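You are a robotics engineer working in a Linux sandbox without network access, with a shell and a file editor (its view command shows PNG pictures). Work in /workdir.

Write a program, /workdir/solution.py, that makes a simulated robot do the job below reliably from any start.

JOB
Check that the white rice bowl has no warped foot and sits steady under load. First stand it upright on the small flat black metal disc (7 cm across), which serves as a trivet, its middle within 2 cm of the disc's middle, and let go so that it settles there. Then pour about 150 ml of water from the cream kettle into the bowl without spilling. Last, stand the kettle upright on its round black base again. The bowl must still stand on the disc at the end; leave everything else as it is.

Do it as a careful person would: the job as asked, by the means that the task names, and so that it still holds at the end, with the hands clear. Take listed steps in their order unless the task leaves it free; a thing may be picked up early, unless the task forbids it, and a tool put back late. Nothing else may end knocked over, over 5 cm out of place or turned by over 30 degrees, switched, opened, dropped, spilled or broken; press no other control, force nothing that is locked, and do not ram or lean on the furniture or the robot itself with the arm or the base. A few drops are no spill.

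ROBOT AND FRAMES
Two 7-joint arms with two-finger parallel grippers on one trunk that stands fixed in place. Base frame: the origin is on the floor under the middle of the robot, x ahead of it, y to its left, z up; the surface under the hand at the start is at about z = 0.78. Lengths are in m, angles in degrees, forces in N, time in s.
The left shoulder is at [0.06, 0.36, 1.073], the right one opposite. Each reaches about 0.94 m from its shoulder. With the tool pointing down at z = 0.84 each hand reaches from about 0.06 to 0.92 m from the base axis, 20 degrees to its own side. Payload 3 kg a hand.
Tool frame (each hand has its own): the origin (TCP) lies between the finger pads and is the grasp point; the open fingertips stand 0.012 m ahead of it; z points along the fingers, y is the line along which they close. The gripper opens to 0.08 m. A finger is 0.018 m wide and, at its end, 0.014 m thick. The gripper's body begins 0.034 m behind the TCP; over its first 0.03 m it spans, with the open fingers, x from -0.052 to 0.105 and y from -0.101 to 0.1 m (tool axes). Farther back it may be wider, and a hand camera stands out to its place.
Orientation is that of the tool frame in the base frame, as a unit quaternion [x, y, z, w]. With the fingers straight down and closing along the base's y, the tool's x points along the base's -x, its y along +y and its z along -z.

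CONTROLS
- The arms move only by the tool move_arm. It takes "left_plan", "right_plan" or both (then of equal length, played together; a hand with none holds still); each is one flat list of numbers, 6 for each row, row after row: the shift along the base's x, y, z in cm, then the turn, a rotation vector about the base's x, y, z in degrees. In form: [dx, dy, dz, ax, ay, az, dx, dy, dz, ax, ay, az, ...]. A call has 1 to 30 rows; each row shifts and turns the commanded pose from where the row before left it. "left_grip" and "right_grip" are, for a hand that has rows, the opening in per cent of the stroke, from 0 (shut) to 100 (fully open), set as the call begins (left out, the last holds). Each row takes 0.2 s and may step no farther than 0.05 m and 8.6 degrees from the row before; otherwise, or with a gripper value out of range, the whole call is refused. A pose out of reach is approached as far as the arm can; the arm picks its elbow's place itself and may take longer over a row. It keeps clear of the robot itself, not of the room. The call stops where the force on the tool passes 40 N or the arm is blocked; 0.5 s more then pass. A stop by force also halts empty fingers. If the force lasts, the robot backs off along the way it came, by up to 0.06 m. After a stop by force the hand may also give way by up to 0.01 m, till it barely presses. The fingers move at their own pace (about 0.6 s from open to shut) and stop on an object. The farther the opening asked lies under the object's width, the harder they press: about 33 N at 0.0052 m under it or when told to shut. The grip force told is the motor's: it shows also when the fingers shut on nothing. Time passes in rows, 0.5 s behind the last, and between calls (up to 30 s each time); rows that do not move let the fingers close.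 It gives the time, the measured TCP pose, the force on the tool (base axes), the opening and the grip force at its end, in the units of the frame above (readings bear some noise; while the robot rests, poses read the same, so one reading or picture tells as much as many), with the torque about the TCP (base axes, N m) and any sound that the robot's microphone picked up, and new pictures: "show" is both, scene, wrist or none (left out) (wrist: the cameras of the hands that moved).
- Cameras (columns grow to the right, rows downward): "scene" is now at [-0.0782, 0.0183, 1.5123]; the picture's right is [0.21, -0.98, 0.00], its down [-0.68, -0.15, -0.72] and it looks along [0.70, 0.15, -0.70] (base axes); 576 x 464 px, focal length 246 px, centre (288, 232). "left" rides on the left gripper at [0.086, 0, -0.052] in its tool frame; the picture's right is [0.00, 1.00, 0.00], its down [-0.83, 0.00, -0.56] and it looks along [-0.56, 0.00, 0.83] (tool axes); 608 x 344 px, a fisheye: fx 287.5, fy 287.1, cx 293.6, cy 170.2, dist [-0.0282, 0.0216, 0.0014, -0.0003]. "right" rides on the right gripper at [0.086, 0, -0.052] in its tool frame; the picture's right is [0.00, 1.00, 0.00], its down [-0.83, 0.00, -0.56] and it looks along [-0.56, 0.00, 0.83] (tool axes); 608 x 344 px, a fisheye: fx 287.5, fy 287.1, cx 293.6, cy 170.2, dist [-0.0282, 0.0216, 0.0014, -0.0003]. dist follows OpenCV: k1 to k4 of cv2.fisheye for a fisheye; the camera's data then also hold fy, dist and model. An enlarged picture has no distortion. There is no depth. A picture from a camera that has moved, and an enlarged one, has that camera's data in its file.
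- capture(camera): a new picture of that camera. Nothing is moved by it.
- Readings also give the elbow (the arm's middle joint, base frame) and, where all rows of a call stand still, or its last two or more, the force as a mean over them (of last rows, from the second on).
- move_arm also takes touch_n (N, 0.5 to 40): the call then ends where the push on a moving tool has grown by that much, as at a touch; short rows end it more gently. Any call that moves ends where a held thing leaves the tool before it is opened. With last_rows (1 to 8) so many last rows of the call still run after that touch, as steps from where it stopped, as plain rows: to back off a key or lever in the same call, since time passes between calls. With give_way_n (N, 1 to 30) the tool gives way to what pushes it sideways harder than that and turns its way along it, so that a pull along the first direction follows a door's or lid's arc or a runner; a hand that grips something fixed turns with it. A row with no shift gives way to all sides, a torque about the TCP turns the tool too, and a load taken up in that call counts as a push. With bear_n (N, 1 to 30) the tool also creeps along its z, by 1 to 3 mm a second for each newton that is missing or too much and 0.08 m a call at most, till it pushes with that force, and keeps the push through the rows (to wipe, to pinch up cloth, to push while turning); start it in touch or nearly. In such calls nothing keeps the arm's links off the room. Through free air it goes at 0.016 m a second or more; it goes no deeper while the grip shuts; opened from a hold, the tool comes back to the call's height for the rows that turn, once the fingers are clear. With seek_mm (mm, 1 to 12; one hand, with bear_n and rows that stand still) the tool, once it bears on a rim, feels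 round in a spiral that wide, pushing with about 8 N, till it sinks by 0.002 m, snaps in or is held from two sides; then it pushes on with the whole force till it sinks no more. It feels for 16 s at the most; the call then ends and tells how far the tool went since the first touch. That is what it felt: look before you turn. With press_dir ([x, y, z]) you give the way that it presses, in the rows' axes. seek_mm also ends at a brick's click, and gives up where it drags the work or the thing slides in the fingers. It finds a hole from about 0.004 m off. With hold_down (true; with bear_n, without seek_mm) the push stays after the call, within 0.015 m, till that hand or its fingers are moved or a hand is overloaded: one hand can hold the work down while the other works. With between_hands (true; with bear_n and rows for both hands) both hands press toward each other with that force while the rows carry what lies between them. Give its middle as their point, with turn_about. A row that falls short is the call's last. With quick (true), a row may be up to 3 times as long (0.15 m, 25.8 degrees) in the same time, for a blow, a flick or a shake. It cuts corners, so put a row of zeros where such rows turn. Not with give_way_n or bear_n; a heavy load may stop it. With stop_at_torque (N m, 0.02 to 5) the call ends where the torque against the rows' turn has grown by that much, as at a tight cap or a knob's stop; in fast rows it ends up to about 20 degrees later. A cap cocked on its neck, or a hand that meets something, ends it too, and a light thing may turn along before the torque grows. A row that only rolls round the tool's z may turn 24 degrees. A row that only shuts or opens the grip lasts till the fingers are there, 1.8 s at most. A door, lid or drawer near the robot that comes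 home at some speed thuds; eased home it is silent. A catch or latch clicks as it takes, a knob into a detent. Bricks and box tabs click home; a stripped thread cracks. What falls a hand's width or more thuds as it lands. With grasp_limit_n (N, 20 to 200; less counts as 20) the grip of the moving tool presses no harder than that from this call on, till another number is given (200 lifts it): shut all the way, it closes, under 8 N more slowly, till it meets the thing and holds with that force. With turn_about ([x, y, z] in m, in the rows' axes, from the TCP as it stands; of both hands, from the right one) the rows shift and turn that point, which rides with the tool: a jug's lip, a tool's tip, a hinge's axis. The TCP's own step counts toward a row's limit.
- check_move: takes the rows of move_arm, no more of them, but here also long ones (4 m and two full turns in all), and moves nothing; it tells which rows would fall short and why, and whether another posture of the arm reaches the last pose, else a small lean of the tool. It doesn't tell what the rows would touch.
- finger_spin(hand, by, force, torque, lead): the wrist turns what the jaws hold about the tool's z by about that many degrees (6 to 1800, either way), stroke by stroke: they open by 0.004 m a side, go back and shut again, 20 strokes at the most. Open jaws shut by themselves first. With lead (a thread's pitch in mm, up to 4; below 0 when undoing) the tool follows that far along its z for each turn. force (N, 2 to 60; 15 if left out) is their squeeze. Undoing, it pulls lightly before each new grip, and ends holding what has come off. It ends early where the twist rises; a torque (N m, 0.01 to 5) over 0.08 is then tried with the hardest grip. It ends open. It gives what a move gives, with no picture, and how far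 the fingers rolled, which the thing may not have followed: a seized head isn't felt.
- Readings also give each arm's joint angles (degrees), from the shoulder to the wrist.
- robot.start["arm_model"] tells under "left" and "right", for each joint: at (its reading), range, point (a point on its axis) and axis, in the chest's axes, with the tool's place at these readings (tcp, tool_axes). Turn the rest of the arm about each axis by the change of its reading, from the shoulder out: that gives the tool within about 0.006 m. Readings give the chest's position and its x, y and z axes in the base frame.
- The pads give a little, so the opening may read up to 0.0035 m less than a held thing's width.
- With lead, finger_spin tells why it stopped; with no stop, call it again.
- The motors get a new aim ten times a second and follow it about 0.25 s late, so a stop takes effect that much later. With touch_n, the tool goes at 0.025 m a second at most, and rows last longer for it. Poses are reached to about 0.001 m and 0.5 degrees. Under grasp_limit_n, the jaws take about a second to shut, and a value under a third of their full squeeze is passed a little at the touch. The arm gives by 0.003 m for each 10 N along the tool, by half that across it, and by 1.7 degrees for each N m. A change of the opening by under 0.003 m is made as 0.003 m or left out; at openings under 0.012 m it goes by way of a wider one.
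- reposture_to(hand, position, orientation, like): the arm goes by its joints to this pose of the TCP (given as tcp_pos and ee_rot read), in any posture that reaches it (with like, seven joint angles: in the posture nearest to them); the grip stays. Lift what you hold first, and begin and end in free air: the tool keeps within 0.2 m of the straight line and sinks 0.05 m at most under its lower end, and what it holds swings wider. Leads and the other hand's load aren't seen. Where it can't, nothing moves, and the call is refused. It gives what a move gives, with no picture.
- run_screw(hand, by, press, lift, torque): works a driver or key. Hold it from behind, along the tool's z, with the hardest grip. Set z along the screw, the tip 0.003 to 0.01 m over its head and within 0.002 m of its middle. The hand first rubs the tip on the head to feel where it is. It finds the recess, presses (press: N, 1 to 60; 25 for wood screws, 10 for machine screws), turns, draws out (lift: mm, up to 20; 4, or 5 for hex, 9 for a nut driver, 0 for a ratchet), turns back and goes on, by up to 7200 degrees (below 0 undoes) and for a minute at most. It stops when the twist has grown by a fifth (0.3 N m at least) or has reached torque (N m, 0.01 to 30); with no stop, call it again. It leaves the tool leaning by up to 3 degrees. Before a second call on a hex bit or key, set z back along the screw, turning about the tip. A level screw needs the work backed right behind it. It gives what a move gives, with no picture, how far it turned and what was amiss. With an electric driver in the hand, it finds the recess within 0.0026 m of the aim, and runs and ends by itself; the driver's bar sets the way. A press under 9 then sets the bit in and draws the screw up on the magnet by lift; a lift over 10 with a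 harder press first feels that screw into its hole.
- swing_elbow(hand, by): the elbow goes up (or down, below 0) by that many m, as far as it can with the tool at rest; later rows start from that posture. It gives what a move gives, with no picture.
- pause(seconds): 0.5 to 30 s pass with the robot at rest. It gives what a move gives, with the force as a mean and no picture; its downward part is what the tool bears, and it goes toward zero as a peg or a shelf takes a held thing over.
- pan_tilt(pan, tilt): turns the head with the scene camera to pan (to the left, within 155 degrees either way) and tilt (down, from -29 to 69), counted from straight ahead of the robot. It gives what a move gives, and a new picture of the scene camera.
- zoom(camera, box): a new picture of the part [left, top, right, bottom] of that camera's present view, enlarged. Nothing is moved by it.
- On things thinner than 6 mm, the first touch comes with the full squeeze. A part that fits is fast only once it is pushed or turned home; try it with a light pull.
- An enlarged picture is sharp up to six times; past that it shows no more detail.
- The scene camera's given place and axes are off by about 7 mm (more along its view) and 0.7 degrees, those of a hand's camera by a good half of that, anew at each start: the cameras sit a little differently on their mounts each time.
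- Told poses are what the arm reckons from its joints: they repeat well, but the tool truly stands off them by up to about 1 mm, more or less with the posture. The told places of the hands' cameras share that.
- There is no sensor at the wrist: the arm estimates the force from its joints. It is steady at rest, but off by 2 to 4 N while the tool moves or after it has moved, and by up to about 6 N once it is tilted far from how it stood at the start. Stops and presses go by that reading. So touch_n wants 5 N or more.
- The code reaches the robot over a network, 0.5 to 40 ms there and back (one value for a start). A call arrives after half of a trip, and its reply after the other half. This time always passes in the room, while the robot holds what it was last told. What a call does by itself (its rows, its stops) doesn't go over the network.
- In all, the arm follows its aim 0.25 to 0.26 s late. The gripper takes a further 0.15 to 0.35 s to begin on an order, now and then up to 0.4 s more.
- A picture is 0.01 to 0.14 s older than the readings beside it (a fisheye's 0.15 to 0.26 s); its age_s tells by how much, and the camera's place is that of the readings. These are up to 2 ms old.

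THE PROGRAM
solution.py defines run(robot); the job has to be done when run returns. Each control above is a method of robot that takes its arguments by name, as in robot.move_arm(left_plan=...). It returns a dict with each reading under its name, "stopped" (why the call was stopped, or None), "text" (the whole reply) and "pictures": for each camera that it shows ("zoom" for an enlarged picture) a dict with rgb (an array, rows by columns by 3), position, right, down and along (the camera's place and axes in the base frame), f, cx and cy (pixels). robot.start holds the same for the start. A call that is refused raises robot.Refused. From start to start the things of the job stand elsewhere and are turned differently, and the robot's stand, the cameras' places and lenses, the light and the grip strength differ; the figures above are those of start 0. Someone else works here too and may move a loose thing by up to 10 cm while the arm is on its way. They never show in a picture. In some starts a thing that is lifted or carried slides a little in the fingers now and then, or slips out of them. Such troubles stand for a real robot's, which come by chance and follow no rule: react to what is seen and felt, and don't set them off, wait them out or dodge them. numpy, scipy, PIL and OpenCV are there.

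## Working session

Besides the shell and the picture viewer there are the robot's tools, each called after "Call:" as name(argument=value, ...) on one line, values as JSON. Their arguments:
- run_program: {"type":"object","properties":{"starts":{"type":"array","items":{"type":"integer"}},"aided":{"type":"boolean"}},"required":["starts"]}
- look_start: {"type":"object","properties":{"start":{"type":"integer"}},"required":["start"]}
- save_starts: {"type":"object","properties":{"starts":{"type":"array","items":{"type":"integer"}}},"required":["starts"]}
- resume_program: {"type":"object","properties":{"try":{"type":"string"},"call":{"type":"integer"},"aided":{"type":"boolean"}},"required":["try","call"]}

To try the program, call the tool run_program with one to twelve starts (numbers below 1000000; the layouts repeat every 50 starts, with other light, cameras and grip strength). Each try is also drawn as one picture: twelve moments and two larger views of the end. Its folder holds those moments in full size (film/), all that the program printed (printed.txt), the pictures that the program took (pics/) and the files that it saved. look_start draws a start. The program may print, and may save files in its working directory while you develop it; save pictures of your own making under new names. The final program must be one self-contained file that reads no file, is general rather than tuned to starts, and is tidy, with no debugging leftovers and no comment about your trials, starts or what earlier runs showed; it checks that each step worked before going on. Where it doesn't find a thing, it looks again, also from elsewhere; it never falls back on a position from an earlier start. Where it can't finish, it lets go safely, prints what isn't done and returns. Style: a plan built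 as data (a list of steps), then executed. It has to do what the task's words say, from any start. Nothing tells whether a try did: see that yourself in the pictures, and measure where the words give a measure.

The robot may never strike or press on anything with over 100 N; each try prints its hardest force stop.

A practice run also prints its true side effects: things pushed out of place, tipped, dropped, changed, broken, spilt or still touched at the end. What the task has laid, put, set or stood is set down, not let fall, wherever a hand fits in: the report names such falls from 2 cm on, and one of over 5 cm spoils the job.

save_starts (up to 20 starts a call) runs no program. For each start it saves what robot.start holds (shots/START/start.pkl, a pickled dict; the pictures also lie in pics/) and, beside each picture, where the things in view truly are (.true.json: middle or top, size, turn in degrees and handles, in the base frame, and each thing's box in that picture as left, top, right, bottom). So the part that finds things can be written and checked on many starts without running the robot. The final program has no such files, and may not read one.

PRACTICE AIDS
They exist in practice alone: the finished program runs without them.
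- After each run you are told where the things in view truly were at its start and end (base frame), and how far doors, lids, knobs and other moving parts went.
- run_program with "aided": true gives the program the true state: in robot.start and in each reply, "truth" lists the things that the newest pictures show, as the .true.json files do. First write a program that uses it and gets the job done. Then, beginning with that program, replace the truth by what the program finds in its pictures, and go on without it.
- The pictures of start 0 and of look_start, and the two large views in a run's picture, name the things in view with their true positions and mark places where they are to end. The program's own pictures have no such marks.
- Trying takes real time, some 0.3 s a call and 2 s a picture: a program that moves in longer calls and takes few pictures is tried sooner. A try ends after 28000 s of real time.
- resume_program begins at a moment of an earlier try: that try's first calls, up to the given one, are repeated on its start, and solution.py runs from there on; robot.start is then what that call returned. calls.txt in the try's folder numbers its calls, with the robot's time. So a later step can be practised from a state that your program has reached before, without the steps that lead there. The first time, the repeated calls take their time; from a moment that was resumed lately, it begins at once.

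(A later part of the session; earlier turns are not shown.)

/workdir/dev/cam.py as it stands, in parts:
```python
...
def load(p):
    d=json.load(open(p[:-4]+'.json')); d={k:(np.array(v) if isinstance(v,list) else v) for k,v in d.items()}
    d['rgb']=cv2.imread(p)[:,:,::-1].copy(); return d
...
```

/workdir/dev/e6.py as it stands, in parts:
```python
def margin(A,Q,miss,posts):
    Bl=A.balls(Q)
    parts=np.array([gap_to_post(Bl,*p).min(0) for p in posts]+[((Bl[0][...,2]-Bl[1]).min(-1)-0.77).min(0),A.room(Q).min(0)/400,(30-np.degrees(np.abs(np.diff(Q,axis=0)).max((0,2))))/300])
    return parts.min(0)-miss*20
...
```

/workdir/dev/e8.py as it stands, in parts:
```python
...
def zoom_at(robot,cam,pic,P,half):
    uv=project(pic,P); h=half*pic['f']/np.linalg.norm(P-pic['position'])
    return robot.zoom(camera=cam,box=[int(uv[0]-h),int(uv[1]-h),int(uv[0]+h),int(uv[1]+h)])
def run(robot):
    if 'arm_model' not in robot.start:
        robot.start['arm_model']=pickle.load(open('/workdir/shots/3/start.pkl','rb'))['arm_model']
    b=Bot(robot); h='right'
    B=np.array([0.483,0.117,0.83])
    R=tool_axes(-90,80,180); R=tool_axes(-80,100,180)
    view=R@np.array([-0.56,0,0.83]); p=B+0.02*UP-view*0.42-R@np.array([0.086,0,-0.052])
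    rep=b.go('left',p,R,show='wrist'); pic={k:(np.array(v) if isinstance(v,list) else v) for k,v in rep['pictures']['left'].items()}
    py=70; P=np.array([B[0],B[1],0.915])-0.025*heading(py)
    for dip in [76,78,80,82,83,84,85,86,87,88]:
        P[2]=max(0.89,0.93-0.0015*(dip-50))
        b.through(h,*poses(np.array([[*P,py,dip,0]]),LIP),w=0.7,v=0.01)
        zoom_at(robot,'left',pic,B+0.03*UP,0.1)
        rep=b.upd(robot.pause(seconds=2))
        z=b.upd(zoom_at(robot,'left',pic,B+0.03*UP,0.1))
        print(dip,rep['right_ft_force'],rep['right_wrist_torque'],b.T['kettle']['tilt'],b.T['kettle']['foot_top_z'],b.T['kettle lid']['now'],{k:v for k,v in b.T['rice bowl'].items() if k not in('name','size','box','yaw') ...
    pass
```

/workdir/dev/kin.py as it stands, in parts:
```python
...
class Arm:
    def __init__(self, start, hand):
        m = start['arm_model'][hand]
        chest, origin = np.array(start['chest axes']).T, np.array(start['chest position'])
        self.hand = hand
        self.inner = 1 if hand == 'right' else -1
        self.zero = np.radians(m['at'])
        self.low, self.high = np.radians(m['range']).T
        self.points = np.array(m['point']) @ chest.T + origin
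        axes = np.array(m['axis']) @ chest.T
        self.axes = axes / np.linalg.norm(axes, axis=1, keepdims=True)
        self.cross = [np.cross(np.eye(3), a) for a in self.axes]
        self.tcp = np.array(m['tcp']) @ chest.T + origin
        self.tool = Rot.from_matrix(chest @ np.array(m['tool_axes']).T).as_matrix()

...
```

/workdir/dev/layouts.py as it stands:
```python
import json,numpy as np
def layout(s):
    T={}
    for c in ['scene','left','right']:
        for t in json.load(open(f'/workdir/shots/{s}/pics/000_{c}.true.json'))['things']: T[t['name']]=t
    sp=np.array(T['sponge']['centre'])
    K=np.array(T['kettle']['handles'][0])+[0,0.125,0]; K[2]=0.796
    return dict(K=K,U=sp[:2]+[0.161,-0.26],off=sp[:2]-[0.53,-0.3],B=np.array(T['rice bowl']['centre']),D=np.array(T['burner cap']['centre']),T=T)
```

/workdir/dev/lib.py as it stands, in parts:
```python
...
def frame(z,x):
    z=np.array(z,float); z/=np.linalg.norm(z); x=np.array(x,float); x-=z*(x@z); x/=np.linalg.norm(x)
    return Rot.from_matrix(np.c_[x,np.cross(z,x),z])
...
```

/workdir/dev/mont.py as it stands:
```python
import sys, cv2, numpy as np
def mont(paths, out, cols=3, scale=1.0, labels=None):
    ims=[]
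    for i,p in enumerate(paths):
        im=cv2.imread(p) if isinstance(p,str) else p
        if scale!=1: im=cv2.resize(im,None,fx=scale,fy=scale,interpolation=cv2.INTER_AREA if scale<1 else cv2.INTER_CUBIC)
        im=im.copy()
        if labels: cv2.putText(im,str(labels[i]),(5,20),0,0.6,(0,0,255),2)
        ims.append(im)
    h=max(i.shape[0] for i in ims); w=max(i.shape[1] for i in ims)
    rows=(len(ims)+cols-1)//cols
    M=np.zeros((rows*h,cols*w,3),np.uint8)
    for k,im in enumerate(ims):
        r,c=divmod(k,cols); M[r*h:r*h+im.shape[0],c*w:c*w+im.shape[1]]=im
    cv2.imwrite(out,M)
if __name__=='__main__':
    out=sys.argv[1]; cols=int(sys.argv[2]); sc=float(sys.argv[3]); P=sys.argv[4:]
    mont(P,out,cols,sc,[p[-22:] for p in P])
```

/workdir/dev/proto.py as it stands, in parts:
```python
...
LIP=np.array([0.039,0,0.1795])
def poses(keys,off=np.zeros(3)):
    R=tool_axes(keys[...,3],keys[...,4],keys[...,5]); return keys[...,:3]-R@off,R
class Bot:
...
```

View /tmp/m.png

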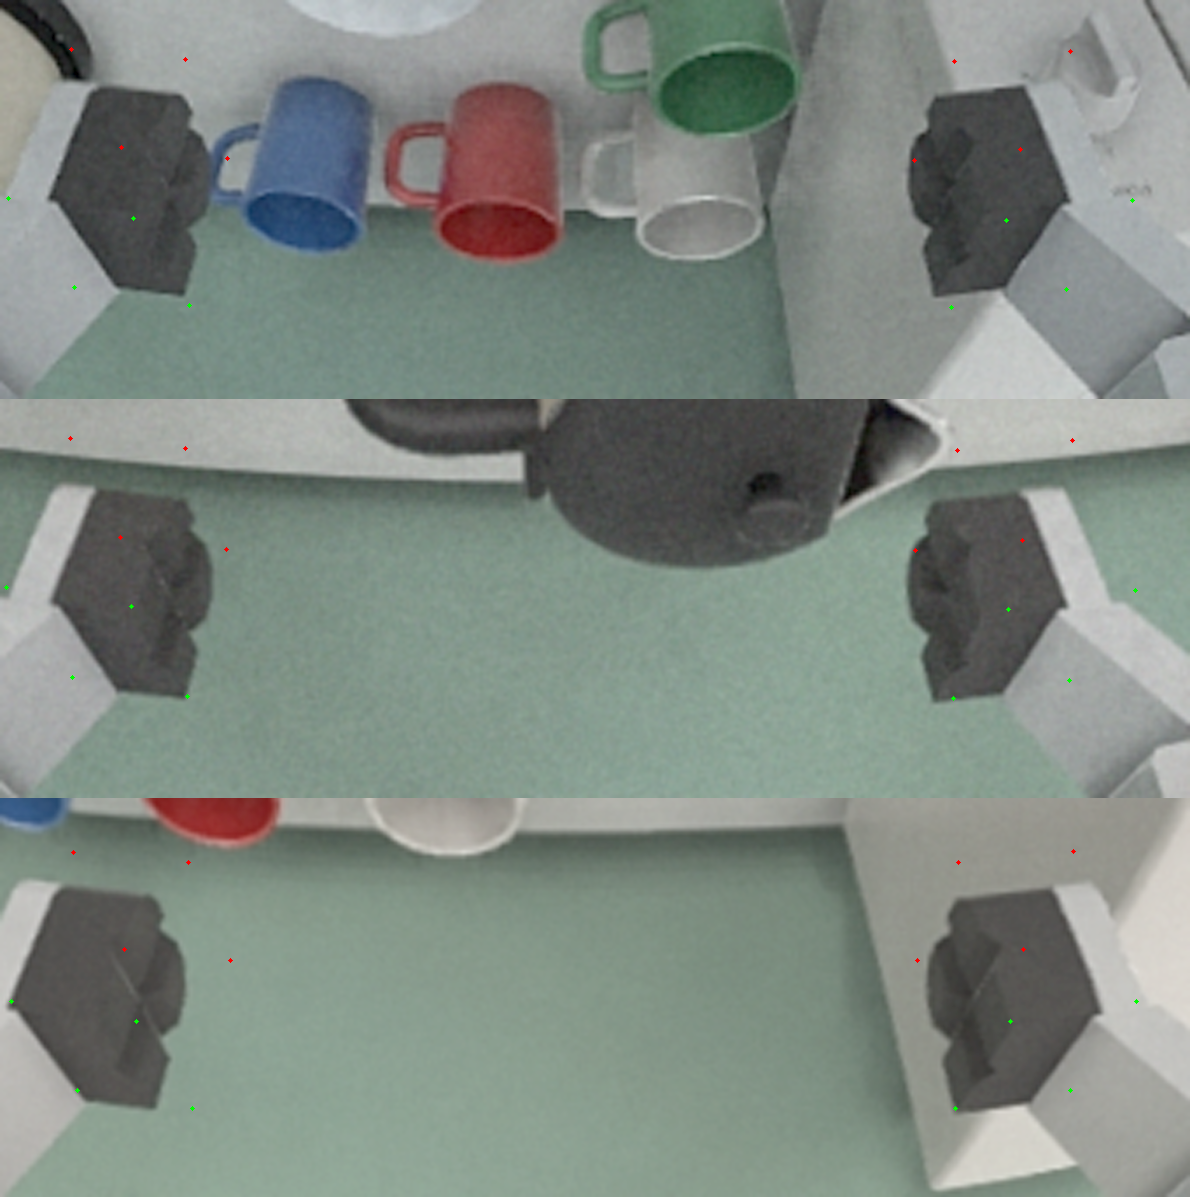

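```bash
mkdir -p /workdir/src && cd /workdir && cat > src/a_geometry.py <<'EOF'
"""Stand the rice bowl on the trivet, pour 150 ml of water into it, put the kettle back.

Lengths are in m and angles in degrees, in the base frame unless a tool frame is named.
A pose is a pair (position, rotation matrix); most helpers also take stacks of them.
"""
import cv2
import numpy as np
from scipy.optimize import least_squares
from scipy.spatial.transform import Rotation

TABLE = 0.78
UP = np.array([0.0, 0.0, 1.0])
HANDS = ("left", "right")
SIDE = {"left": 1, "right": -1}
CAMERA = np.array([0.086, 0.0, -0.052])         # hand camera, tool frame
CAMERA_VIEW = np.array([-0.562, 0.0, 0.827])

BOWL_RADIUS, BOWL_HEIGHT = 0.065, 0.063
PINCH_RADIUS, PINCH_HEIGHT, PINCH_DIP = 0.0585, 0.049, 73
DISC_RADIUS, DISC_HEIGHT = 0.035, 0.0165
SEAT = TABLE + 0.016                            # height of the kettle's foot on its base
KNOB_OUT, KNOB_HEIGHT = 0.013, 0.224            # from the middle of the kettle's foot
HOOK_OUT, HOOK_HEIGHT = 0.102, 0.145
POURING_LIP = np.array([0.064, 0.0, 0.176])     # lip of the hooked, tilted kettle, tool frame
LAST_DIP = 96


class Trouble(Exception):
    """A step cannot be finished."""


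# ---------------------------------------------------------------- geometry

def heading(angle):
    a = np.radians(angle)
    return np.stack([np.cos(a), np.sin(a), np.zeros_like(a)], -1)


def bearing(v):
    return np.degrees(np.arctan2(v[..., 1], v[..., 0]))


def wrap(angle):
    return (angle + 180) % 360 - 180


def spin(axis, angle):
    a = np.radians(angle)
    i, j = (axis + 1) % 3, (axis + 2) % 3
    R = np.zeros(np.shape(a) + (3, 3))
    R[..., axis, axis] = 1
    R[..., i, i] = R[..., j, j] = np.cos(a)
    R[..., j, i], R[..., i, j] = np.sin(a), -np.sin(a)
    return R


def tool_axes(yaw, dip, roll=0):
    """Fingers toward yaw and dip below level; at roll 0 the camera is on top."""
    level = np.array([[0.0, 0.0, 1.0], [0.0, -1.0, 0.0], [1.0, 0.0, 0.0]])
    return spin(2, yaw) @ spin(1, dip) @ level @ spin(2, roll)


def at_height(place, z):
    return np.array([place[0], place[1], z])


def raised(pose, by):
    return pose[0] + by * UP, pose[1]


def backed(pose, by):
    return pose[0] - by * pose[1][..., 2], pose[1]


def ring(radius, z, count):
    return radius * heading(np.arange(count) * 360 / count) + z * UP


def view_pose(target, distance, yaw, dip, roll=0):
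    """The tool pose whose camera looks straight at the target from that distance."""
    R = tool_axes(yaw, dip, roll)
    return target - np.asarray(distance)[..., None] * (R @ CAMERA_VIEW) - R @ CAMERA, R


def pinch_pose(foot, yaw, roll):
    """Fingers astride the wall of a bowl, on the side opposite yaw."""
    return foot + PINCH_HEIGHT * UP - PINCH_RADIUS * heading(yaw), tool_axes(yaw, PINCH_DIP, roll)


def knob_pose(foot, spout, yaw, dip):
    """Fingers round the lid's knob of a kettle whose spout points that way."""
    return foot + KNOB_HEIGHT * UP + KNOB_OUT * heading(spout), tool_axes(yaw, dip, 180)


def hook_pose(foot, spout):
    """Level fingers that shut round the handle, with its bar caught behind the pads."""
    return foot + HOOK_HEIGHT * UP - HOOK_OUT * heading(spout), tool_axes(spout, 0)


def pour_pose(bowl, yaw, dip):
    """The lip a little short of the bowl's middle, as low as the kettle's foot allows."""
    R = tool_axes(yaw, dip)
    z = TABLE + np.interp(dip, [40, 55, 70, 80], [0.24, 0.195, 0.145, 0.115])
    return at_height(bowl, z) - 0.02 * heading(yaw) - R @ POURING_LIP, R


EOF
cat > src/b_arm.py <<'EOF'
# ---------------------------------------------------------------- arm model and route planning

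def rods(*parts):
    """Balls (centres, radii) along rods given as (one end, other end, radius, count)."""
    centres = [a + (b - a) * s for a, b, _, n in parts for s in np.linspace(0, 1, n)]
    return np.stack(centres, -2), np.array([r for _, _, r, n in parts for _ in range(n)])


def tool_rods(*parts):
    return rods(*[(np.array(a), np.array(b), r, n) for a, b, r, n in parts])


GRIPPER = (((0, 0, -0.215), (0, 0, -0.11), 0.05, 3), ((-0.05, 0, -0.125), (0.05, 0, -0.125), 0.04, 2),
           ((0, -0.075, -0.066), (0, 0.075, -0.066), 0.034, 5), ((0.09, 0, -0.06), (0.09, 0, -0.06), 0.028, 1))
PALM = tool_rods(*GRIPPER)
OPEN_HAND = tool_rods(*GRIPPER, ((0, -0.04, -0.005), (0, 0.04, -0.005), 0.018, 2))
KETTLE_IN_HAND = tool_rods(*GRIPPER, ((-0.075, 0, 0.1), (-0.02, 0, 0.1), 0.072, 2),
                           *[((-0.135, y, 0.1 + z), (0.03, 0.75 * y, 0.1 + 0.75 * z), 0.02, 2)
                             for y, z, _ in ring(0.065, 0, 6)], ((-0.13, -0.09, 0.05), (0.06, 0, 0.113), 0.02, 2))


class Arm:
    """Kinematics of one arm, for many postures (rad) at once."""

    def __init__(self, start, hand):
        model = start["arm_model"][hand]
        chest, origin = np.array(start["chest axes"]).T, np.array(start["chest position"])
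        axes = np.array(model["axis"]) @ chest.T
        self.hand = hand
        self.zero = np.radians(model["at"])
        self.low, self.high = np.radians(model["range"]).T
        self.low[[3, 5]] = np.radians([24, -5])     # short of a straight elbow and a straight wrist
        self.points = np.array(model["point"]) @ chest.T + origin
        self.axes = axes / np.linalg.norm(axes, axis=1, keepdims=True)
        self.tcp = np.array(model["tcp"]) @ chest.T + origin
        self.tool = Rotation.from_matrix(chest @ np.array(model["tool_axes"]).T).as_matrix()

    def forward(self, q):
        """The tool's pose, and a point and the direction of each joint's axis."""
        R, shift = np.eye(3), np.zeros(q.shape[:-1] + (3,))
        points, axes = [], []
        for i, (point, axis) in enumerate(zip(self.points, self.axes)):
            points.append(R @ point + shift)
            K, turn = np.cross(np.eye(3), axis), (q[..., i] - self.zero[i])[..., None, None]
            R = R @ (np.eye(3) + np.sin(turn) * K + (1 - np.cos(turn)) * (K @ K))
            shift = points[-1] - R @ point
            axes.append(R @ axis)
        return R @ self.tcp + shift, R @ self.tool, np.stack(points, -2), np.stack(axes, -2)

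    def toward(self, q, p, R):
        """One least-motion step toward the pose, and how far off the tool was before it."""
        tcp, tool, points, axes = self.forward(q)
        error = np.concatenate([p - tcp, 0.3 * Rotation.from_matrix(R @ tool.swapaxes(1, 2)).as_rotvec()], 1)
        J = np.concatenate([np.cross(axes, tcp[:, None] - points), 0.3 * axes], 2)
        step = (J @ np.linalg.solve(J.swapaxes(1, 2) @ J + 2e-5 * np.eye(6), error[..., None]))[..., 0]
        step *= np.minimum(1, 0.4 / (np.abs(step).max(1, keepdims=True) + 1e-9))
        return np.clip(q + step, self.low, self.high), np.linalg.norm(error, axis=1)

    def glide(self, q, pose, steps):
        """The postures along a straight move to the pose, and the worst miss on the way."""
        p0, R0 = self.forward(q)[:2]
        turn = Rotation.from_matrix(pose[1] @ R0.swapaxes(1, 2)).as_rotvec()
        track, miss = [q], np.zeros(len(q))
        for s in np.arange(1, steps + 1) / steps:
            p, R = p0 + s * (pose[0] - p0), Rotation.from_rotvec(s * turn).as_matrix() @ R0
            for _ in range(3):
                q, error = self.toward(q, p, R)
            track.append(q)
            miss = np.maximum(miss, error)
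        return np.array(track), miss

    def balls(self, q, shape=OPEN_HAND):
        """Balls that cover the arm from the elbow on, then the given shape in its tool frame."""
        tcp, tool, points, axes = self.forward(q)
        elbow, hinge, wrist = points[..., 3, :], axes[..., 3, :], points[..., 5, :]
        fore = axes[..., 4, :] * np.sign(((wrist - elbow) * axes[..., 4, :]).sum(-1, keepdims=True))
        bulge = -SIDE[self.hand] * axes[..., 5, :]
        centres, radii = rods((points[..., 2, :], elbow, 0.075, 1),
                              (elbow - 0.05 * hinge, elbow + 0.05 * hinge, 0.075, 2),
                              (wrist - 0.36 * fore, wrist - 0.18 * fore, 0.065, 3),
                              (wrist - 0.18 * fore + 0.05 * bulge, wrist + 0.075 * bulge, 0.055, 4),
                              (wrist, wrist, 0.06, 1))
        held = tcp[..., None, :] + shape[0] @ tool.swapaxes(-1, -2)
        return np.concatenate([centres, held], -2), np.concatenate([radii, shape[1]])


def post(place, radius, top):
    """Distance function of an upright cylinder."""
    def distance(points):
        out, over = np.hypot(points[..., 0] - place[0], points[..., 1] - place[1]) - radius, points[..., 2] - top
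        return np.where((out > 0) & (over > 0), np.hypot(out, over), np.maximum(out, over))
    return distance


def block(low, high):
    """Distance function of a box."""
    def distance(points):
        out = np.maximum(np.array(low) - points, points - np.array(high))
        return np.linalg.norm(np.maximum(out, 0), axis=-1) + np.minimum(out.max(-1), 0)
    return distance


def cluster(balls):
    """Distance function of a set of balls."""
    centres, radii = balls[0].reshape(-1, 3), np.resize(balls[1], balls[0].size // 3)

    def distance(points):
        squares = (points ** 2).sum(-1)[..., None] + (centres ** 2).sum(-1) - 2 * points @ centres.T
        return (np.sqrt(np.maximum(squares, 0)) - radii).min(-1)
    return distance


KEEP_OUT = (block((0.24, -2, 0), (2, 2, TABLE - 0.01)),       # the counter
            block((0.98, -2, 0), (2, 2, 3)),                  # the wall behind it
            block((0.66, 0.2, 0), (2, 2, TABLE + 0.06)),      # crockery along its back
            block((0.24, 0.58, 0), (2, 2, TABLE + 0.06)),     # its cluttered left end
            block((0.62, 0.5, 0), (2, 2, TABLE + 0.28)),
            post((-0.15, 0.0), 0.1, 2.0))                     # the robot's own neck


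class Trial:
    """Many variants of one arm's route, simulated side by side. Margins are in m."""

    def __init__(self, arm, q, count):
        self.arm, self.q = arm, np.tile(q, (count, 1))
        self.margin, self.effort = np.full(count, 0.05), np.zeros(count)
        self.tracks = []

    def through(self, poses, obstacles, shape=OPEN_HAND, steps=5):
        arm = self.arm
        for pose in poses:
            track, miss = arm.glide(self.q, pose, steps)
            centres, radii = arm.balls(track[1:], shape)
            gaps = [(distance(centres) - radii).min((0, 2)) for distance in obstacles]
            own = post(arm.points[1], 0.08, arm.points[1][2] + 0.09)(centres[:, :, 8:]) - radii[8:]
            room = np.minimum(track[1:] - arm.low, arm.high - track[1:]).min((0, 2))
            jumps = np.abs(np.diff(track, axis=0))
            limits = [own.min((0, 2)), room / 7, (0.6 - jumps.max((0, 2))) / 4, 0.06 - 20 * miss]
            self.margin = np.min([self.margin] + gaps + limits, 0)
            self.effort += np.linalg.norm(jumps, axis=2).sum(0)
            self.q = track[-1]
            self.tracks.append(track)
        return self

    def score(self):
        return self.margin - 0.001 * self.effort


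def search(rate, bounds, count=160, rounds=6):
    """The parameters within the bounds that rate best, by sampling ever closer to the best ones."""
    random = np.random.default_rng(0)
    low, high = np.array(bounds, float).T
    x = random.uniform(low, high, (3 * count, len(low)))
    for k in range(rounds):
        scores = rate(*x.T)
        elite = x[np.argsort(-scores)[:count // 12]]
        near = random.choice(elite, count) + random.normal(0, 0.16 * 0.7 ** k, (count, len(low))) * (high - low)
        x = np.vstack([elite, np.clip(near, low, high)])
    return elite[0], scores.max()


EOF
cat > dev/plan2.py <<'EOF'
import sys,pickle,time; sys.path.insert(0,'/workdir/dev')
exec(open('/workdir/src/a_geometry.py').read()+open('/workdir/src/b_arm.py').read())
from layouts import layout
np.set_printoptions(precision=3,suppress=True,linewidth=200)
def home(h): return np.array([0.32,0.52*SIDE[h],1.28]),tool_axes(0,90,180)
def V(*a): return np.stack(np.broadcast_arrays(*a),-1)
def kettle(arm,q,K,D,obs,ket,bowl):
    s=SIDE[arm.hand]
    def trial(spout,ax,ay,az,ayaw,adip,vx,vy,vz,vyaw,py):
        hook=hook_pose(K,spout); pre=backed(hook,0.075)
        t=Trial(arm,q,len(spout)).through([(V(ax,ay,az),tool_axes(ayaw,adip)),raised(pre,0.15)],obs+[ket,bowl],steps=8)
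        t.through([pre,hook],obs+[bowl],PALM,steps=2)
        up=raised(hook,0.06)
        t.through([backed(raised(hook,0.1),0.04)],obs[2:]+[bowl],PALM,steps=2)
        t.through([(V(vx,vy,vz),tool_axes(vyaw,35)),pour_pose(D,py,40)],obs+[bowl],KETTLE_IN_HAND,steps=6)
        t.through([pour_pose(D,py,d) for d in (55,70,83,LAST_DIP)],obs,KETTLE_IN_HAND,steps=1)
        return t
    b=[(-50,50),(0.3,0.65),(-0.4,0.4),(1.1,1.35),(-100,100),(20,70),(0.35,0.7),(-0.35,0.4),(1.1,1.3),(-90,90),(-110,110)]
    x,sc=search(lambda *a:trial(*a).score(),b)
    t=trial(*x[:,None]); return sc,t.margin[0],x,np.degrees(t.tracks[3][-1,0]).round(),np.degrees(t.q[0]).round()
if __name__=='__main__':
  for s in map(int,sys.argv[1:]):
    st=pickle.load(open(f'/workdir/shots/{s}/start.pkl','rb')); L=layout(s); t0=time.time()
    arms={h:Arm(st,h) for h in HANDS}; q={h:arms[h].glide(np.radians(st[h+'_joint angles'])[None],home(h),10)[0][-1,0] for h in HANDS}
    out=[]
    for h,o in (HANDS,HANDS[::-1]):
        obs=list(KEEP_OUT)+[post(L['U'],0.16,1.22),cluster(arms[o].balls(q[o]))]
        out.append(kettle(arms[h],q[h],L['K'],L['D'],obs,post(L['K'],0.14,1.03),post(L['D'],0.066,0.865)))
    print(s,L['K'][:2],L['D'][:2],*['| %.3f sp %.0f py %.0f %s %s'%(o[1],o[2][0],o[2][-1],o[3].astype(int).tolist(),o[4].astype(int).tolist()) for o in out],'%.0fs'%(time.time()-t0),flush=True)
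EOF
export OMP_NUM_THREADS=1 OPENBLAS_NUM_THREADS=1; (python3 dev/plan2.py $(seq 0 19) > /tmp/a.txt &  python3 dev/plan2.py $(seq 20 39) > /tmp/b.txt; wait); cat /tmp/a.txt /tmp/b.txt | sed 's/, /,/g'
```

```text
0 [ 0.79  -0.098] [0.376 0.333] | 0.050 sp 25 py 110 [36,63,26,68,-118,90,-55] [-2,-39,13,154,15,62,-68] | 0.047 sp -34 py 10 [29,45,16,96,-109,88,-41] [38,48,54,62,-31,88,-106] 4s
1 [ 0.79  -0.082] [0.333 0.413] | 0.035 sp 24 py 110 [54,57,-6,72,-96,75,-49] [32,-57,-30,160,-21,71,-50] | -0.143 sp -7 py 46 [60,34,-28,116,-127,57,-15] [71,61,3,24,0,103,-154] 3s
2 [ 0.708 -0.092] [0.371 0.134] | 0.050 sp 24 py 52 [45,51,16,86,-106,91,-46] [39,-29,4,147,9,62,-90] | 0.050 sp -10 py -31 [33,23,8,131,-128,76,-22] [29,7,35,110,2,63,-86] 3s
3 [ 0.79  -0.066] [0.481 0.113] | 0.050 sp 23 py 52 [43,54,10,78,-108,81,-48] [27,-11,9,130,9,61,-97] | 0.050 sp -4 py -19 [29,31,5,117,-138,67,-23] [28,13,27,102,0,68,-107] 3s
4 [ 0.79  -0.338] [ 0.379 -0.144] | 0.034 sp -14 py 32 [46,76,12,39,-128,46,-56] [21,11,44,107,-2,64,-83] | 0.050 sp -50 py -77 [21,36,5,108,-104,83,-35] [29,-26,11,144,12,59,-70] 3s
5 [ 0.84  -0.248] [0.433 0.04 ] | 0.050 sp -5 py 50 [45,69,5,50,-122,51,-51] [36,-9,10,128,9,60,-88] | 0.050 sp -45 py -36 [20,45,11,94,-108,85,-42] [13,-1,39,119,8,62,-95] 4s
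6 [ 0.79  -0.199] [0.371 0.037] | 0.050 sp 14 py 56 [50,68,8,53,-109,74,-58] [34,-16,17,135,12,59,-79] | 0.050 sp -11 py -38 [11,26,14,127,-143,71,-21] [23,-9,33,126,12,61,-92] 4s
7 [ 0.84  -0.236] [0.495 0.332] | 0.050 sp -6 py 69 [44,65,5,57,-125,51,-47] [33,-23,-22,140,-3,62,-96] | -0.124 sp -10 py 31 [45,33,-28,118,-142,55,-7] [60,59,-1,25,4,101,-151] 4s
8 [ 0.88  -0.192] [0.403 0.279] | 0.050 sp -4 py 79 [33,67,18,56,-136,53,-50] [20,-35,1,151,7,63,-84] | 0.050 sp -36 py -9 [32,47,-3,89,-107,71,-41] [37,37,41,74,-17,78,-96] 4s
9 [ 0.88  -0.092] [0.363 0.291] | 0.049 sp 16 py 110 [33,66,18,59,-122,71,-56] [6,-39,13,154,15,62,-61] | 0.045 sp -21 py 24 [32,46,1,91,-119,66,-37] [49,26,24,83,-6,77,-132] 4s
10 [ 0.88  -0.192] [ 0.421 -0.044] | 0.049 sp -6 py 33 [42,65,-1,55,-124,46,-44] [41,-2,13,120,7,63,-97] | 0.050 sp -50 py -52 [31,60,3,67,-97,85,-53] [26,-12,20,130,11,60,-88] 4s
11 [ 0.79  -0.162] [0.342 0.037] | 0.050 sp 4 py 52 [44,52,8,81,-121,67,-43] [41,-19,13,138,12,59,-80] | 0.050 sp -37 py -44 [34,40,4,103,-104,82,-37] [35,-10,24,128,11,60,-83] 4s
12 [ 0.79  -0.125] [0.373 0.214] | 0.050 sp 16 py 61 [42,56,13,75,-114,78,-49] [40,-37,-6,153,2,64,-85] | 0.050 sp -19 py -15 [24,33,12,115,-125,76,-30] [16,29,60,95,-20,71,-85] 4s
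13 [ 0.84  -0.294] [0.537 0.219] | 0.039 sp -23 py 87 [40,71,8,45,-144,34,-39] [18,-6,3,126,7,59,-75] | 0.050 sp -50 py -16 [16,46,13,94,-107,87,-42] [22,48,56,64,-33,86,-95] 4s
14 [ 0.828 -0.092] [0.337 0.394] | 0.035 sp 20 py 110 [31,63,28,68,-124,84,-55] [-5,-49,6,160,11,67,-75] | -0.023 sp -44 py 30 [58,60,-27,73,-73,74,-52] [70,51,6,39,0,94,-136] 4s
15 [ 0.754 -0.192] [0.42  0.013] | 0.050 sp 10 py 37 [46,57,14,73,-116,77,-50] [32,-10,17,128,10,62,-99] | 0.050 sp -11 py -41 [22,22,6,133,-140,71,-18] [26,-6,25,124,10,62,-93] 4s
16 [ 0.879 -0.142] [0.436 0.174] | 0.050 sp 5 py 53 [37,64,10,60,-123,60,-51] [36,-24,-3,142,6,62,-96] | 0.050 sp -38 py -23 [29,53,7,79,-107,80,-47] [17,24,50,95,-13,70,-88] 4s
17 [ 0.79  -0.192] [0.41  0.186] | 0.050 sp 5 py 44 [42,58,15,72,-122,70,-49] [43,-31,-9,148,2,64,-102] | 0.050 sp -50 py -20 [30,47,9,91,-97,92,-43] [19,23,50,96,-12,69,-90] 4s
18 [ 0.84  -0.264] [ 0.402 -0.124] | 0.037 sp -6 py 24 [48,73,-1,43,-116,47,-53] [42,6,18,110,4,65,-98] | 0.050 sp -50 py -61 [26,47,4,90,-101,84,-43] [32,-22,8,141,10,60,-84] 4s
19 [ 0.79  -0.035] [0.436 0.454] | 0.050 sp 29 py 99 [42,55,10,76,-105,86,-49] [10,-30,-16,147,-2,62,-84] | -1.212 sp 17 py 70 [22,28,6,121,-164,60,-9] [56,50,18,47,-14,83,-181] 4s
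20 [ 0.827 -0.142] [0.464 0.32 ] | 0.050 sp 11 py 80 [37,60,17,68,-122,72,-52] [14,-25,-2,144,6,61,-91] | 0.018 sp -46 py 6 [54,56,-24,79,-78,74,-48] [59,48,6,44,0,91,-123] 4s
21 [ 0.79  -0.268] [ 0.419 -0.148] | 0.022 sp -4 py 10 [57,65,-9,57,-109,52,-48] [58,10,1,105,6,68,-113] | 0.050 sp -42 py -53 [20,36,11,110,-109,84,-35] [34,-23,3,142,8,62,-95] 3s
22 [ 0.856 -0.142] [0.414 0.291] | 0.050 sp 10 py 77 [37,64,15,61,-122,68,-53] [23,-34,-4,150,4,63,-85] | 0.050 sp -23 py 9 [19,41,14,101,-125,74,-36] [31,41,51,72,-25,83,-110] 3s
23 [ 0.79 -0.13] [0.317 0.223] | 0.046 sp 16 py 110 [34,59,26,74,-123,84,-52] [6,-45,25,155,24,64,-55] | 0.038 sp -50 py 40 [34,54,10,79,-96,96,-48] [67,8,1,106,3,71,-152] 3s
24 [ 0.79  -0.013] [0.332 0.318] | 0.037 sp 27 py 110 [27,54,28,86,-118,92,-48] [2,-48,13,159,16,66,-65] | 0.044 sp -34 py 31 [43,53,5,80,-99,86,-48] [51,29,26,79,-8,79,-134] 3s
25 [ 0.79  -0.298] [ 0.465 -0.102] | 0.036 sp -12 py 13 [63,68,-25,55,-105,39,-42] [69,8,-17,107,8,68,-118] | 0.034 sp -50 py -39 [15,40,16,105,-106,90,-38] [28,-14,10,133,9,63,-108] 4s
26 [ 0.79  -0.086] [0.379 0.462] | 0.050 sp 17 py 110 [37,53,17,83,-117,81,-47] [3,-39,-12,154,-2,63,-75] | -1.125 sp -9 py 42 [39,31,-5,116,-130,66,-22] [69,69,3,24,-1,100,-150] 4s
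27 [ 0.79  -0.141] [0.462 0.415] | 0.050 sp 9 py 89 [37,54,18,80,-123,75,-47] [9,-26,-9,144,2,62,-92] | -0.999 sp -13 py 30 [17,30,15,121,-135,73,-26] [56,48,16,49,-10,83,-140] 4s
28 [ 0.79  -0.172] [0.373 0.376] | 0.046 sp 10 py 110 [38,60,22,71,-124,77,-52] [1,-40,3,155,9,63,-70] | -0.009 sp -50 py 23 [52,50,-19,87,-80,80,-45] [62,51,17,41,-8,93,-130] 4s
29 [ 0.84  -0.181] [0.481 0.176] | 0.050 sp 5 py 61 [40,64,13,61,-122,64,-52] [22,-16,8,135,9,61,-95] | 0.050 sp -35 py -22 [26,43,7,97,-111,79,-39] [19,28,46,88,-15,73,-92] 4s
30 [ 0.84  -0.092] [0.412 0.055] | 0.050 sp 18 py 51 [37,61,15,68,-117,76,-52] [21,-15,24,133,14,61,-91] | 0.050 sp -2 py -32 [38,34,-11,110,-142,57,-16] [47,-1,7,119,7,62,-96] 4s
31 [ 0.79  -0.115] [0.43  0.343] | 0.050 sp 14 py 93 [38,54,17,80,-119,79,-48] [13,-30,-3,148,5,61,-79] | 0.006 sp -46 py 18 [46,51,-6,82,-88,86,-46] [52,49,26,46,-15,92,-128] 4s
32 [ 0.695 -0.192] [0.352 0.311] | 0.044 sp 11 py 110 [41,55,26,82,-120,88,-49] [5,-43,11,157,14,63,-62] | 0.047 sp -50 py 27 [34,37,11,108,-92,97,-35] [44,31,34,78,-13,79,-130] 4s
33 [ 0.84 -0.28] [ 0.503 -0.146] | 0.003 sp -8 py 22 [50,79,-8,32,-107,42,-57] [43,20,12,91,2,71,-105] | 0.043 sp -45 py -62 [30,43,-5,97,-102,76,-38] [30,-10,1,129,7,61,-90] 4s
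34 [ 0.719 -0.142] [0.485 0.384] | 0.050 sp 18 py 79 [48,53,12,81,-108,85,-47] [22,-24,-18,142,-1,62,-94] | -0.573 sp -22 py 62 [32,26,8,126,-117,80,-26] [60,47,1,49,-1,88,-181] 4s
35 [ 0.704 -0.142] [0.356 0.209] | 0.050 sp 12 py 67 [43,48,19,91,-115,85,-44] [34,-38,1,154,7,64,-81] | 0.049 sp -32 py -26 [31,31,14,120,-107,88,-31] [18,28,59,96,-19,69,-73] 3s
36 [ 0.79  -0.204] [0.475 0.294] | 0.050 sp 4 py 72 [45,59,10,69,-120,67,-49] [28,-24,-12,142,1,61,-91] | 0.046 sp -48 py -16 [24,45,15,95,-102,93,-42] [37,58,59,46,-40,93,-90] 4s
37 [ 0.79  -0.249] [ 0.321 -0.119] | 0.035 sp -3 py 33 [44,61,12,65,-125,61,-49] [22,1,45,118,6,61,-84] | 0.050 sp -50 py -68 [31,42,3,99,-97,86,-39] [42,-31,8,149,11,60,-69] 3s
38 [ 0.722 -0.142] [0.373 0.049] | 0.050 sp 9 py 45 [41,47,17,93,-119,80,-42] [35,-19,16,137,13,61,-92] | 0.050 sp -8 py -46 [19,21,15,135,-138,75,-20] [18,-5,39,123,11,60,-82] 4s
39 [ 0.79 -0.23] [0.439 0.163] | 0.050 sp 2 py 66 [44,63,13,63,-122,67,-52] [25,-20,8,139,10,60,-86] | 0.050 sp -50 py -18 [22,44,16,96,-102,94,-41] [9,25,58,98,-16,70,-92] 4s
```

```bash
cd /workdir && cat > dev/e9.py <<'EOF'
def run(robot):
    robot.start['arm_model']=pickle.load(open('/workdir/shots/3/start.pkl','rb'))['arm_model']
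    b=Bot(robot); h='right'
    B=np.array([0.483,0.117,0.83])
    arr=lambda p:{k:(np.array(v) if isinstance(v,list) else v) for k,v in p.items()}
    pic=arr(robot.capture(camera='left')['pictures']['left'])
    sc=arr(robot.pan_tilt(pan=10,tilt=50)['pictures']['scene'])
    py=70; P=np.array([B[0],B[1],0.89])-0.045*heading(py)
    b.through(h,*poses(np.array([[*P,py,79,0]]),LIP),w=1.5,v=0.01)
    zoom_at(robot,'left',pic,B+0.02*UP,0.085); zoom_at(robot,'scene',sc,B+0.02*UP,0.1)
    for dip in (85,88.5,92):
        b.through(h,*poses(np.array([[*P,py,dip,0]]),LIP),w=3,v=0.03)
        for s in (0.5,0.5,1,2,5):
            rep=robot.pause(seconds=s); zoom_at(robot,'left',pic,B+0.02*UP,0.085)
            print(dip,rep['t'],rep['right_mean force'],rep['right_ft_force'],rep['right_wrist_torque'])
        zoom_at(robot,'scene',sc,B+0.02*UP,0.1)
EOF
cat dev/kin.py dev/proto.py dev/e6.py dev/e8.py dev/e9.py > solution.py; python3 - <<'EOF'
import json,glob
import numpy as np
for s in range(0,40):
    T={}
    for c in ['scene','left','right']:
        for t in json.load(open(f'/workdir/shots/{s}/pics/000_{c}.true.json'))['things']:
            if t['name'] in('mug','rice bowl','lunch box'): T[(t['name'],round(t['centre'][0],2),round(t['centre'][1],2))]=1
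    if s%3==0 or s in(8,14,20,22): print(s,sorted(T))
EOF
```

```text
0 [('mug', 0.71, 0.39), ('rice bowl', 0.59, 0.11)]
3 [('mug', 0.71, 0.42), ('mug', 0.85, 0.29), ('rice bowl', 0.62, 0.13)]
6 [('mug', 0.71, 0.28), ('mug', 0.85, 0.16), ('mug', 0.85, 0.28), ('rice bowl', 0.54, 0.24)]
8 [('lunch box', 0.43, 0.67), ('mug', 0.8, 0.29), ('rice bowl', 0.65, 0.33)]
9 [('rice bowl', 0.78, 0.2)]
12 [('mug', 0.71, 0.36), ('rice bowl', 0.57, 0.08)]
14 [('lunch box', 0.43, 0.77), ('mug', 0.75, 0.39), ('rice bowl', 0.57, 0.41)]
15 [('mug', 0.68, 0.29), ('mug', 0.81, 0.04), ('mug', 0.81, 0.17), ('mug', 0.81, 0.29), ('rice bowl', 0.41, 0.21)]
18 [('mug', 0.76, 0.22), ('rice bowl', 0.64, 0.04)]
20 [('mug', 0.75, 0.34), ('rice bowl', 0.72, 0.13)]
21 [('mug', 0.71, 0.22), ('mug', 0.85, -0.04), ('mug', 0.85, 0.09), ('mug', 0.85, 0.21), ('rice bowl', 0.64, -0.03)]
22 [('mug', 0.78, 0.34), ('rice bowl', 0.72, 0.11)]
24 [('mug', 0.71, 0.47), ('rice bowl', 0.62, 0.25)]
27 [('mug', 0.71, 0.34), ('mug', 0.85, 0.22), ('mug', 0.85, 0.34), ('rice bowl', 0.49, 0.23)]
30 [('mug', 0.76, 0.39), ('mug', 0.9, 0.27), ('mug', 0.9, 0.39), ('rice bowl', 0.64, 0.19)]
33 [('mug', 0.76, 0.2), ('rice bowl', 0.68, 0.02)]
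36 [('mug', 0.71, 0.28), ('mug', 0.85, 0.15), ('mug', 0.85, 0.28), ('rice bowl', 0.66, 0.06)]
39 [('mug', 0.71, 0.25), ('mug', 0.85, 0.13), ('mug', 0.85, 0.25), ('rice bowl', 0.68, 0.03)]
```

Call:
resume_program(try="011_start3", call=82, aided=true)

```text
start 3: the program ran to its end; ended at 175 s after 41 calls; force stops 0; side effects: kettle tipped; kettle is still touched; picture: runs/013_start3/film.png
truly, at the start (base frame, m): rice bowl middle [0.621, 0.127, 0.812], turned 157.0 degrees; burner cap middle [0.481, 0.113, 0.788], turned -179.0 degrees; kettle middle [0.79, -0.097, 0.894], turned -90.0 degrees; kettle lid middle [0.791, -0.069, 0.995], turned to -0.0 degrees (shut 0.0, open 82.0); microwave power dial middle [0.59, 0.547, 0.974], turned to 180.0 degrees (shut 0.0, open 180.0); kettle switch middle [0.693, -0.121, 0.818], turned to -0.0 degrees (shut 0.0, open 14.0); sponge middle [0.53, -0.3, 0.795]; microwave timer dial middle [0.59, 0.547, 0.877], turned to -0.0 degrees (shut 0.0, open 300.0); mug middle [0.713, 0.418, 0.828], turned -80.0 degrees; urn lid middle [0.691, -0.56, 1.187], turned -90.0 degrees; urn tap lever middle [0.535, -0.56, 0.953], turned to 0.0 degrees (shut 0.0, open 60.0); kettle base middle [0.79, -0.066, 0.791], turned -90.0 degrees; urn heat dial middle [0.582, -0.5, 0.831], turned to 180.0 degrees (shut 180.0, open 0.0); mug middle [0.846, 0.293, 0.828], turned -103.0 degrees
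truly, at the end (base frame, m): rice bowl middle [0.483, 0.118, 0.828], turned 160.0 degrees; burner cap middle [0.481, 0.113, 0.788], turned -179.0 degrees; kettle middle [0.442, 0.003, 0.996], turned -113.0 degrees; kettle base top [0.79, -0.066, 0.797], turned 0.0 degrees; kettle lid middle [0.478, 0.1, 0.977], turned to -0.0 degrees (shut 0.0, open 82.0); kettle switch middle [0.325, -0.037, 1.012], turned to -0.0 degrees (shut 0.0, open 14.0); microwave power dial middle [0.59, 0.547, 0.974], turned to 180.0 degrees (shut 0.0, open 180.0); sponge middle [0.53, -0.3, 0.795]
truly, parts that move: kettle lid turns from 0 (shut) to 82 (open) degrees: -0 at the start, -0 to -0 on the way, -0 at the end; microwave power dial turns from 0 (shut) to 180 (open) degrees: 180 at the start, 180 to 180 on the way, 180 at the end; kettle switch turns from 0 (shut) to 14 (open) degrees: -0 at the start, -0 to -0 on the way, -0 at the end; microwave timer dial turns from 0 (shut) to 300 (open) degrees: -0 at the start, -0 to -0 on the way, -0 at the end; urn tap lever turns from 0 (shut) to 60 (open) degrees: 0 at the start, 0 to 0 on the way, 0 at the end; urn heat dial turns from 180 (shut) to 0 (open) degrees: 180 at the start, 180 to 180 on the way, 180 at the end
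85 138.1 [-0.44, 0.42, -14.81] [-0.5, 0.4, -14.7] [0.43, -0.39, -0.15]
85 139.2 [-0.44, 0.41, -14.64] [-0.5, 0.4, -14.6] [0.41, -0.39, -0.15]
85 140.7 [-0.44, 0.41, -14.46] [-0.5, 0.5, -14.4] [0.41, -0.4, -0.14]
85 143.3 [-0.43, 0.46, -14.31] [-0.5, 0.5, -14.1] [0.37, -0.39, -0.15]
85 148.8 [-0.46, 0.48, -14.14] [-0.4, 0.5, -14.1] [0.37, -0.39, -0.15]
88.5 151.6 [1.31, -0.39, -13.28] [1.3, -0.4, -13.3] [0.57, -0.32, -0.01]
88.5 152.6 [1.31, -0.4, -13.16] [1.3, -0.4, -13.2] [0.57, -0.31, 0.0]
88.5 154.2 [1.34, -0.4, -13.06] [1.4, -0.4, -13.0] [0.56, -0.31, -0.01]
88.5 156.7 [1.4, -0.4, -12.98] [1.4, -0.4, -13.0] [0.55, -0.3, 0.0]
88.5 162.3 [1.42, -0.4, -12.91] [1.4, -0.4, -12.9] [0.56, -0.31, 0.0]
92 164.4 [-1.24, -0.37, -11.6] [-1.2, -0.3, -11.5] [0.51, -0.53, 0.02]
92 165.5 [-1.22, -0.36, -11.49] [-1.2, -0.4, -11.5] [0.51, -0.51, 0.01]
92 167.0 [-1.2, -0.37, -11.39] [-1.2, -0.3, -11.3] [0.5, -0.52, 0.0]
92 169.6 [-1.16, -0.38, -11.25] [-1.2, -0.4, -11.2] [0.49, -0.52, 0.01]
92 175.1 [-1.17, -0.39, -11.16] [-1.2, -0.3, -11.2] [0.5, -0.51, 0.01]
```

```bash
cd /workdir && R=runs/013_start3/pics; ls $R/*zoom*.png | wc -l; ls $R/*zoom*.png | tr '\n' ' ' | sed 's#runs/013_start3/pics/##g'; python3 dev/mont.py /tmp/m.png 4 0.6 $(ls $R/*zoom*.png | tail -20 | awk 'NR==2||NR==8||NR==14||NR==20||NR==1||NR==7||NR==13||NR==19')
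```

```text
21
106_zoom.png 110_zoom.png 111_zoom.png 114_zoom.png 116_zoom.png 118_zoom.png 121_zoom.png 123_zoom.png 124_zoom.png 128_zoom.png 130_zoom.png 132_zoom.png 134_zoom.png 137_zoom.png 138_zoom.png 141_zoom.png 143_zoom.png 145_zoom.png 147_zoom.png 150_zoom.png 151_zoom.png 
```

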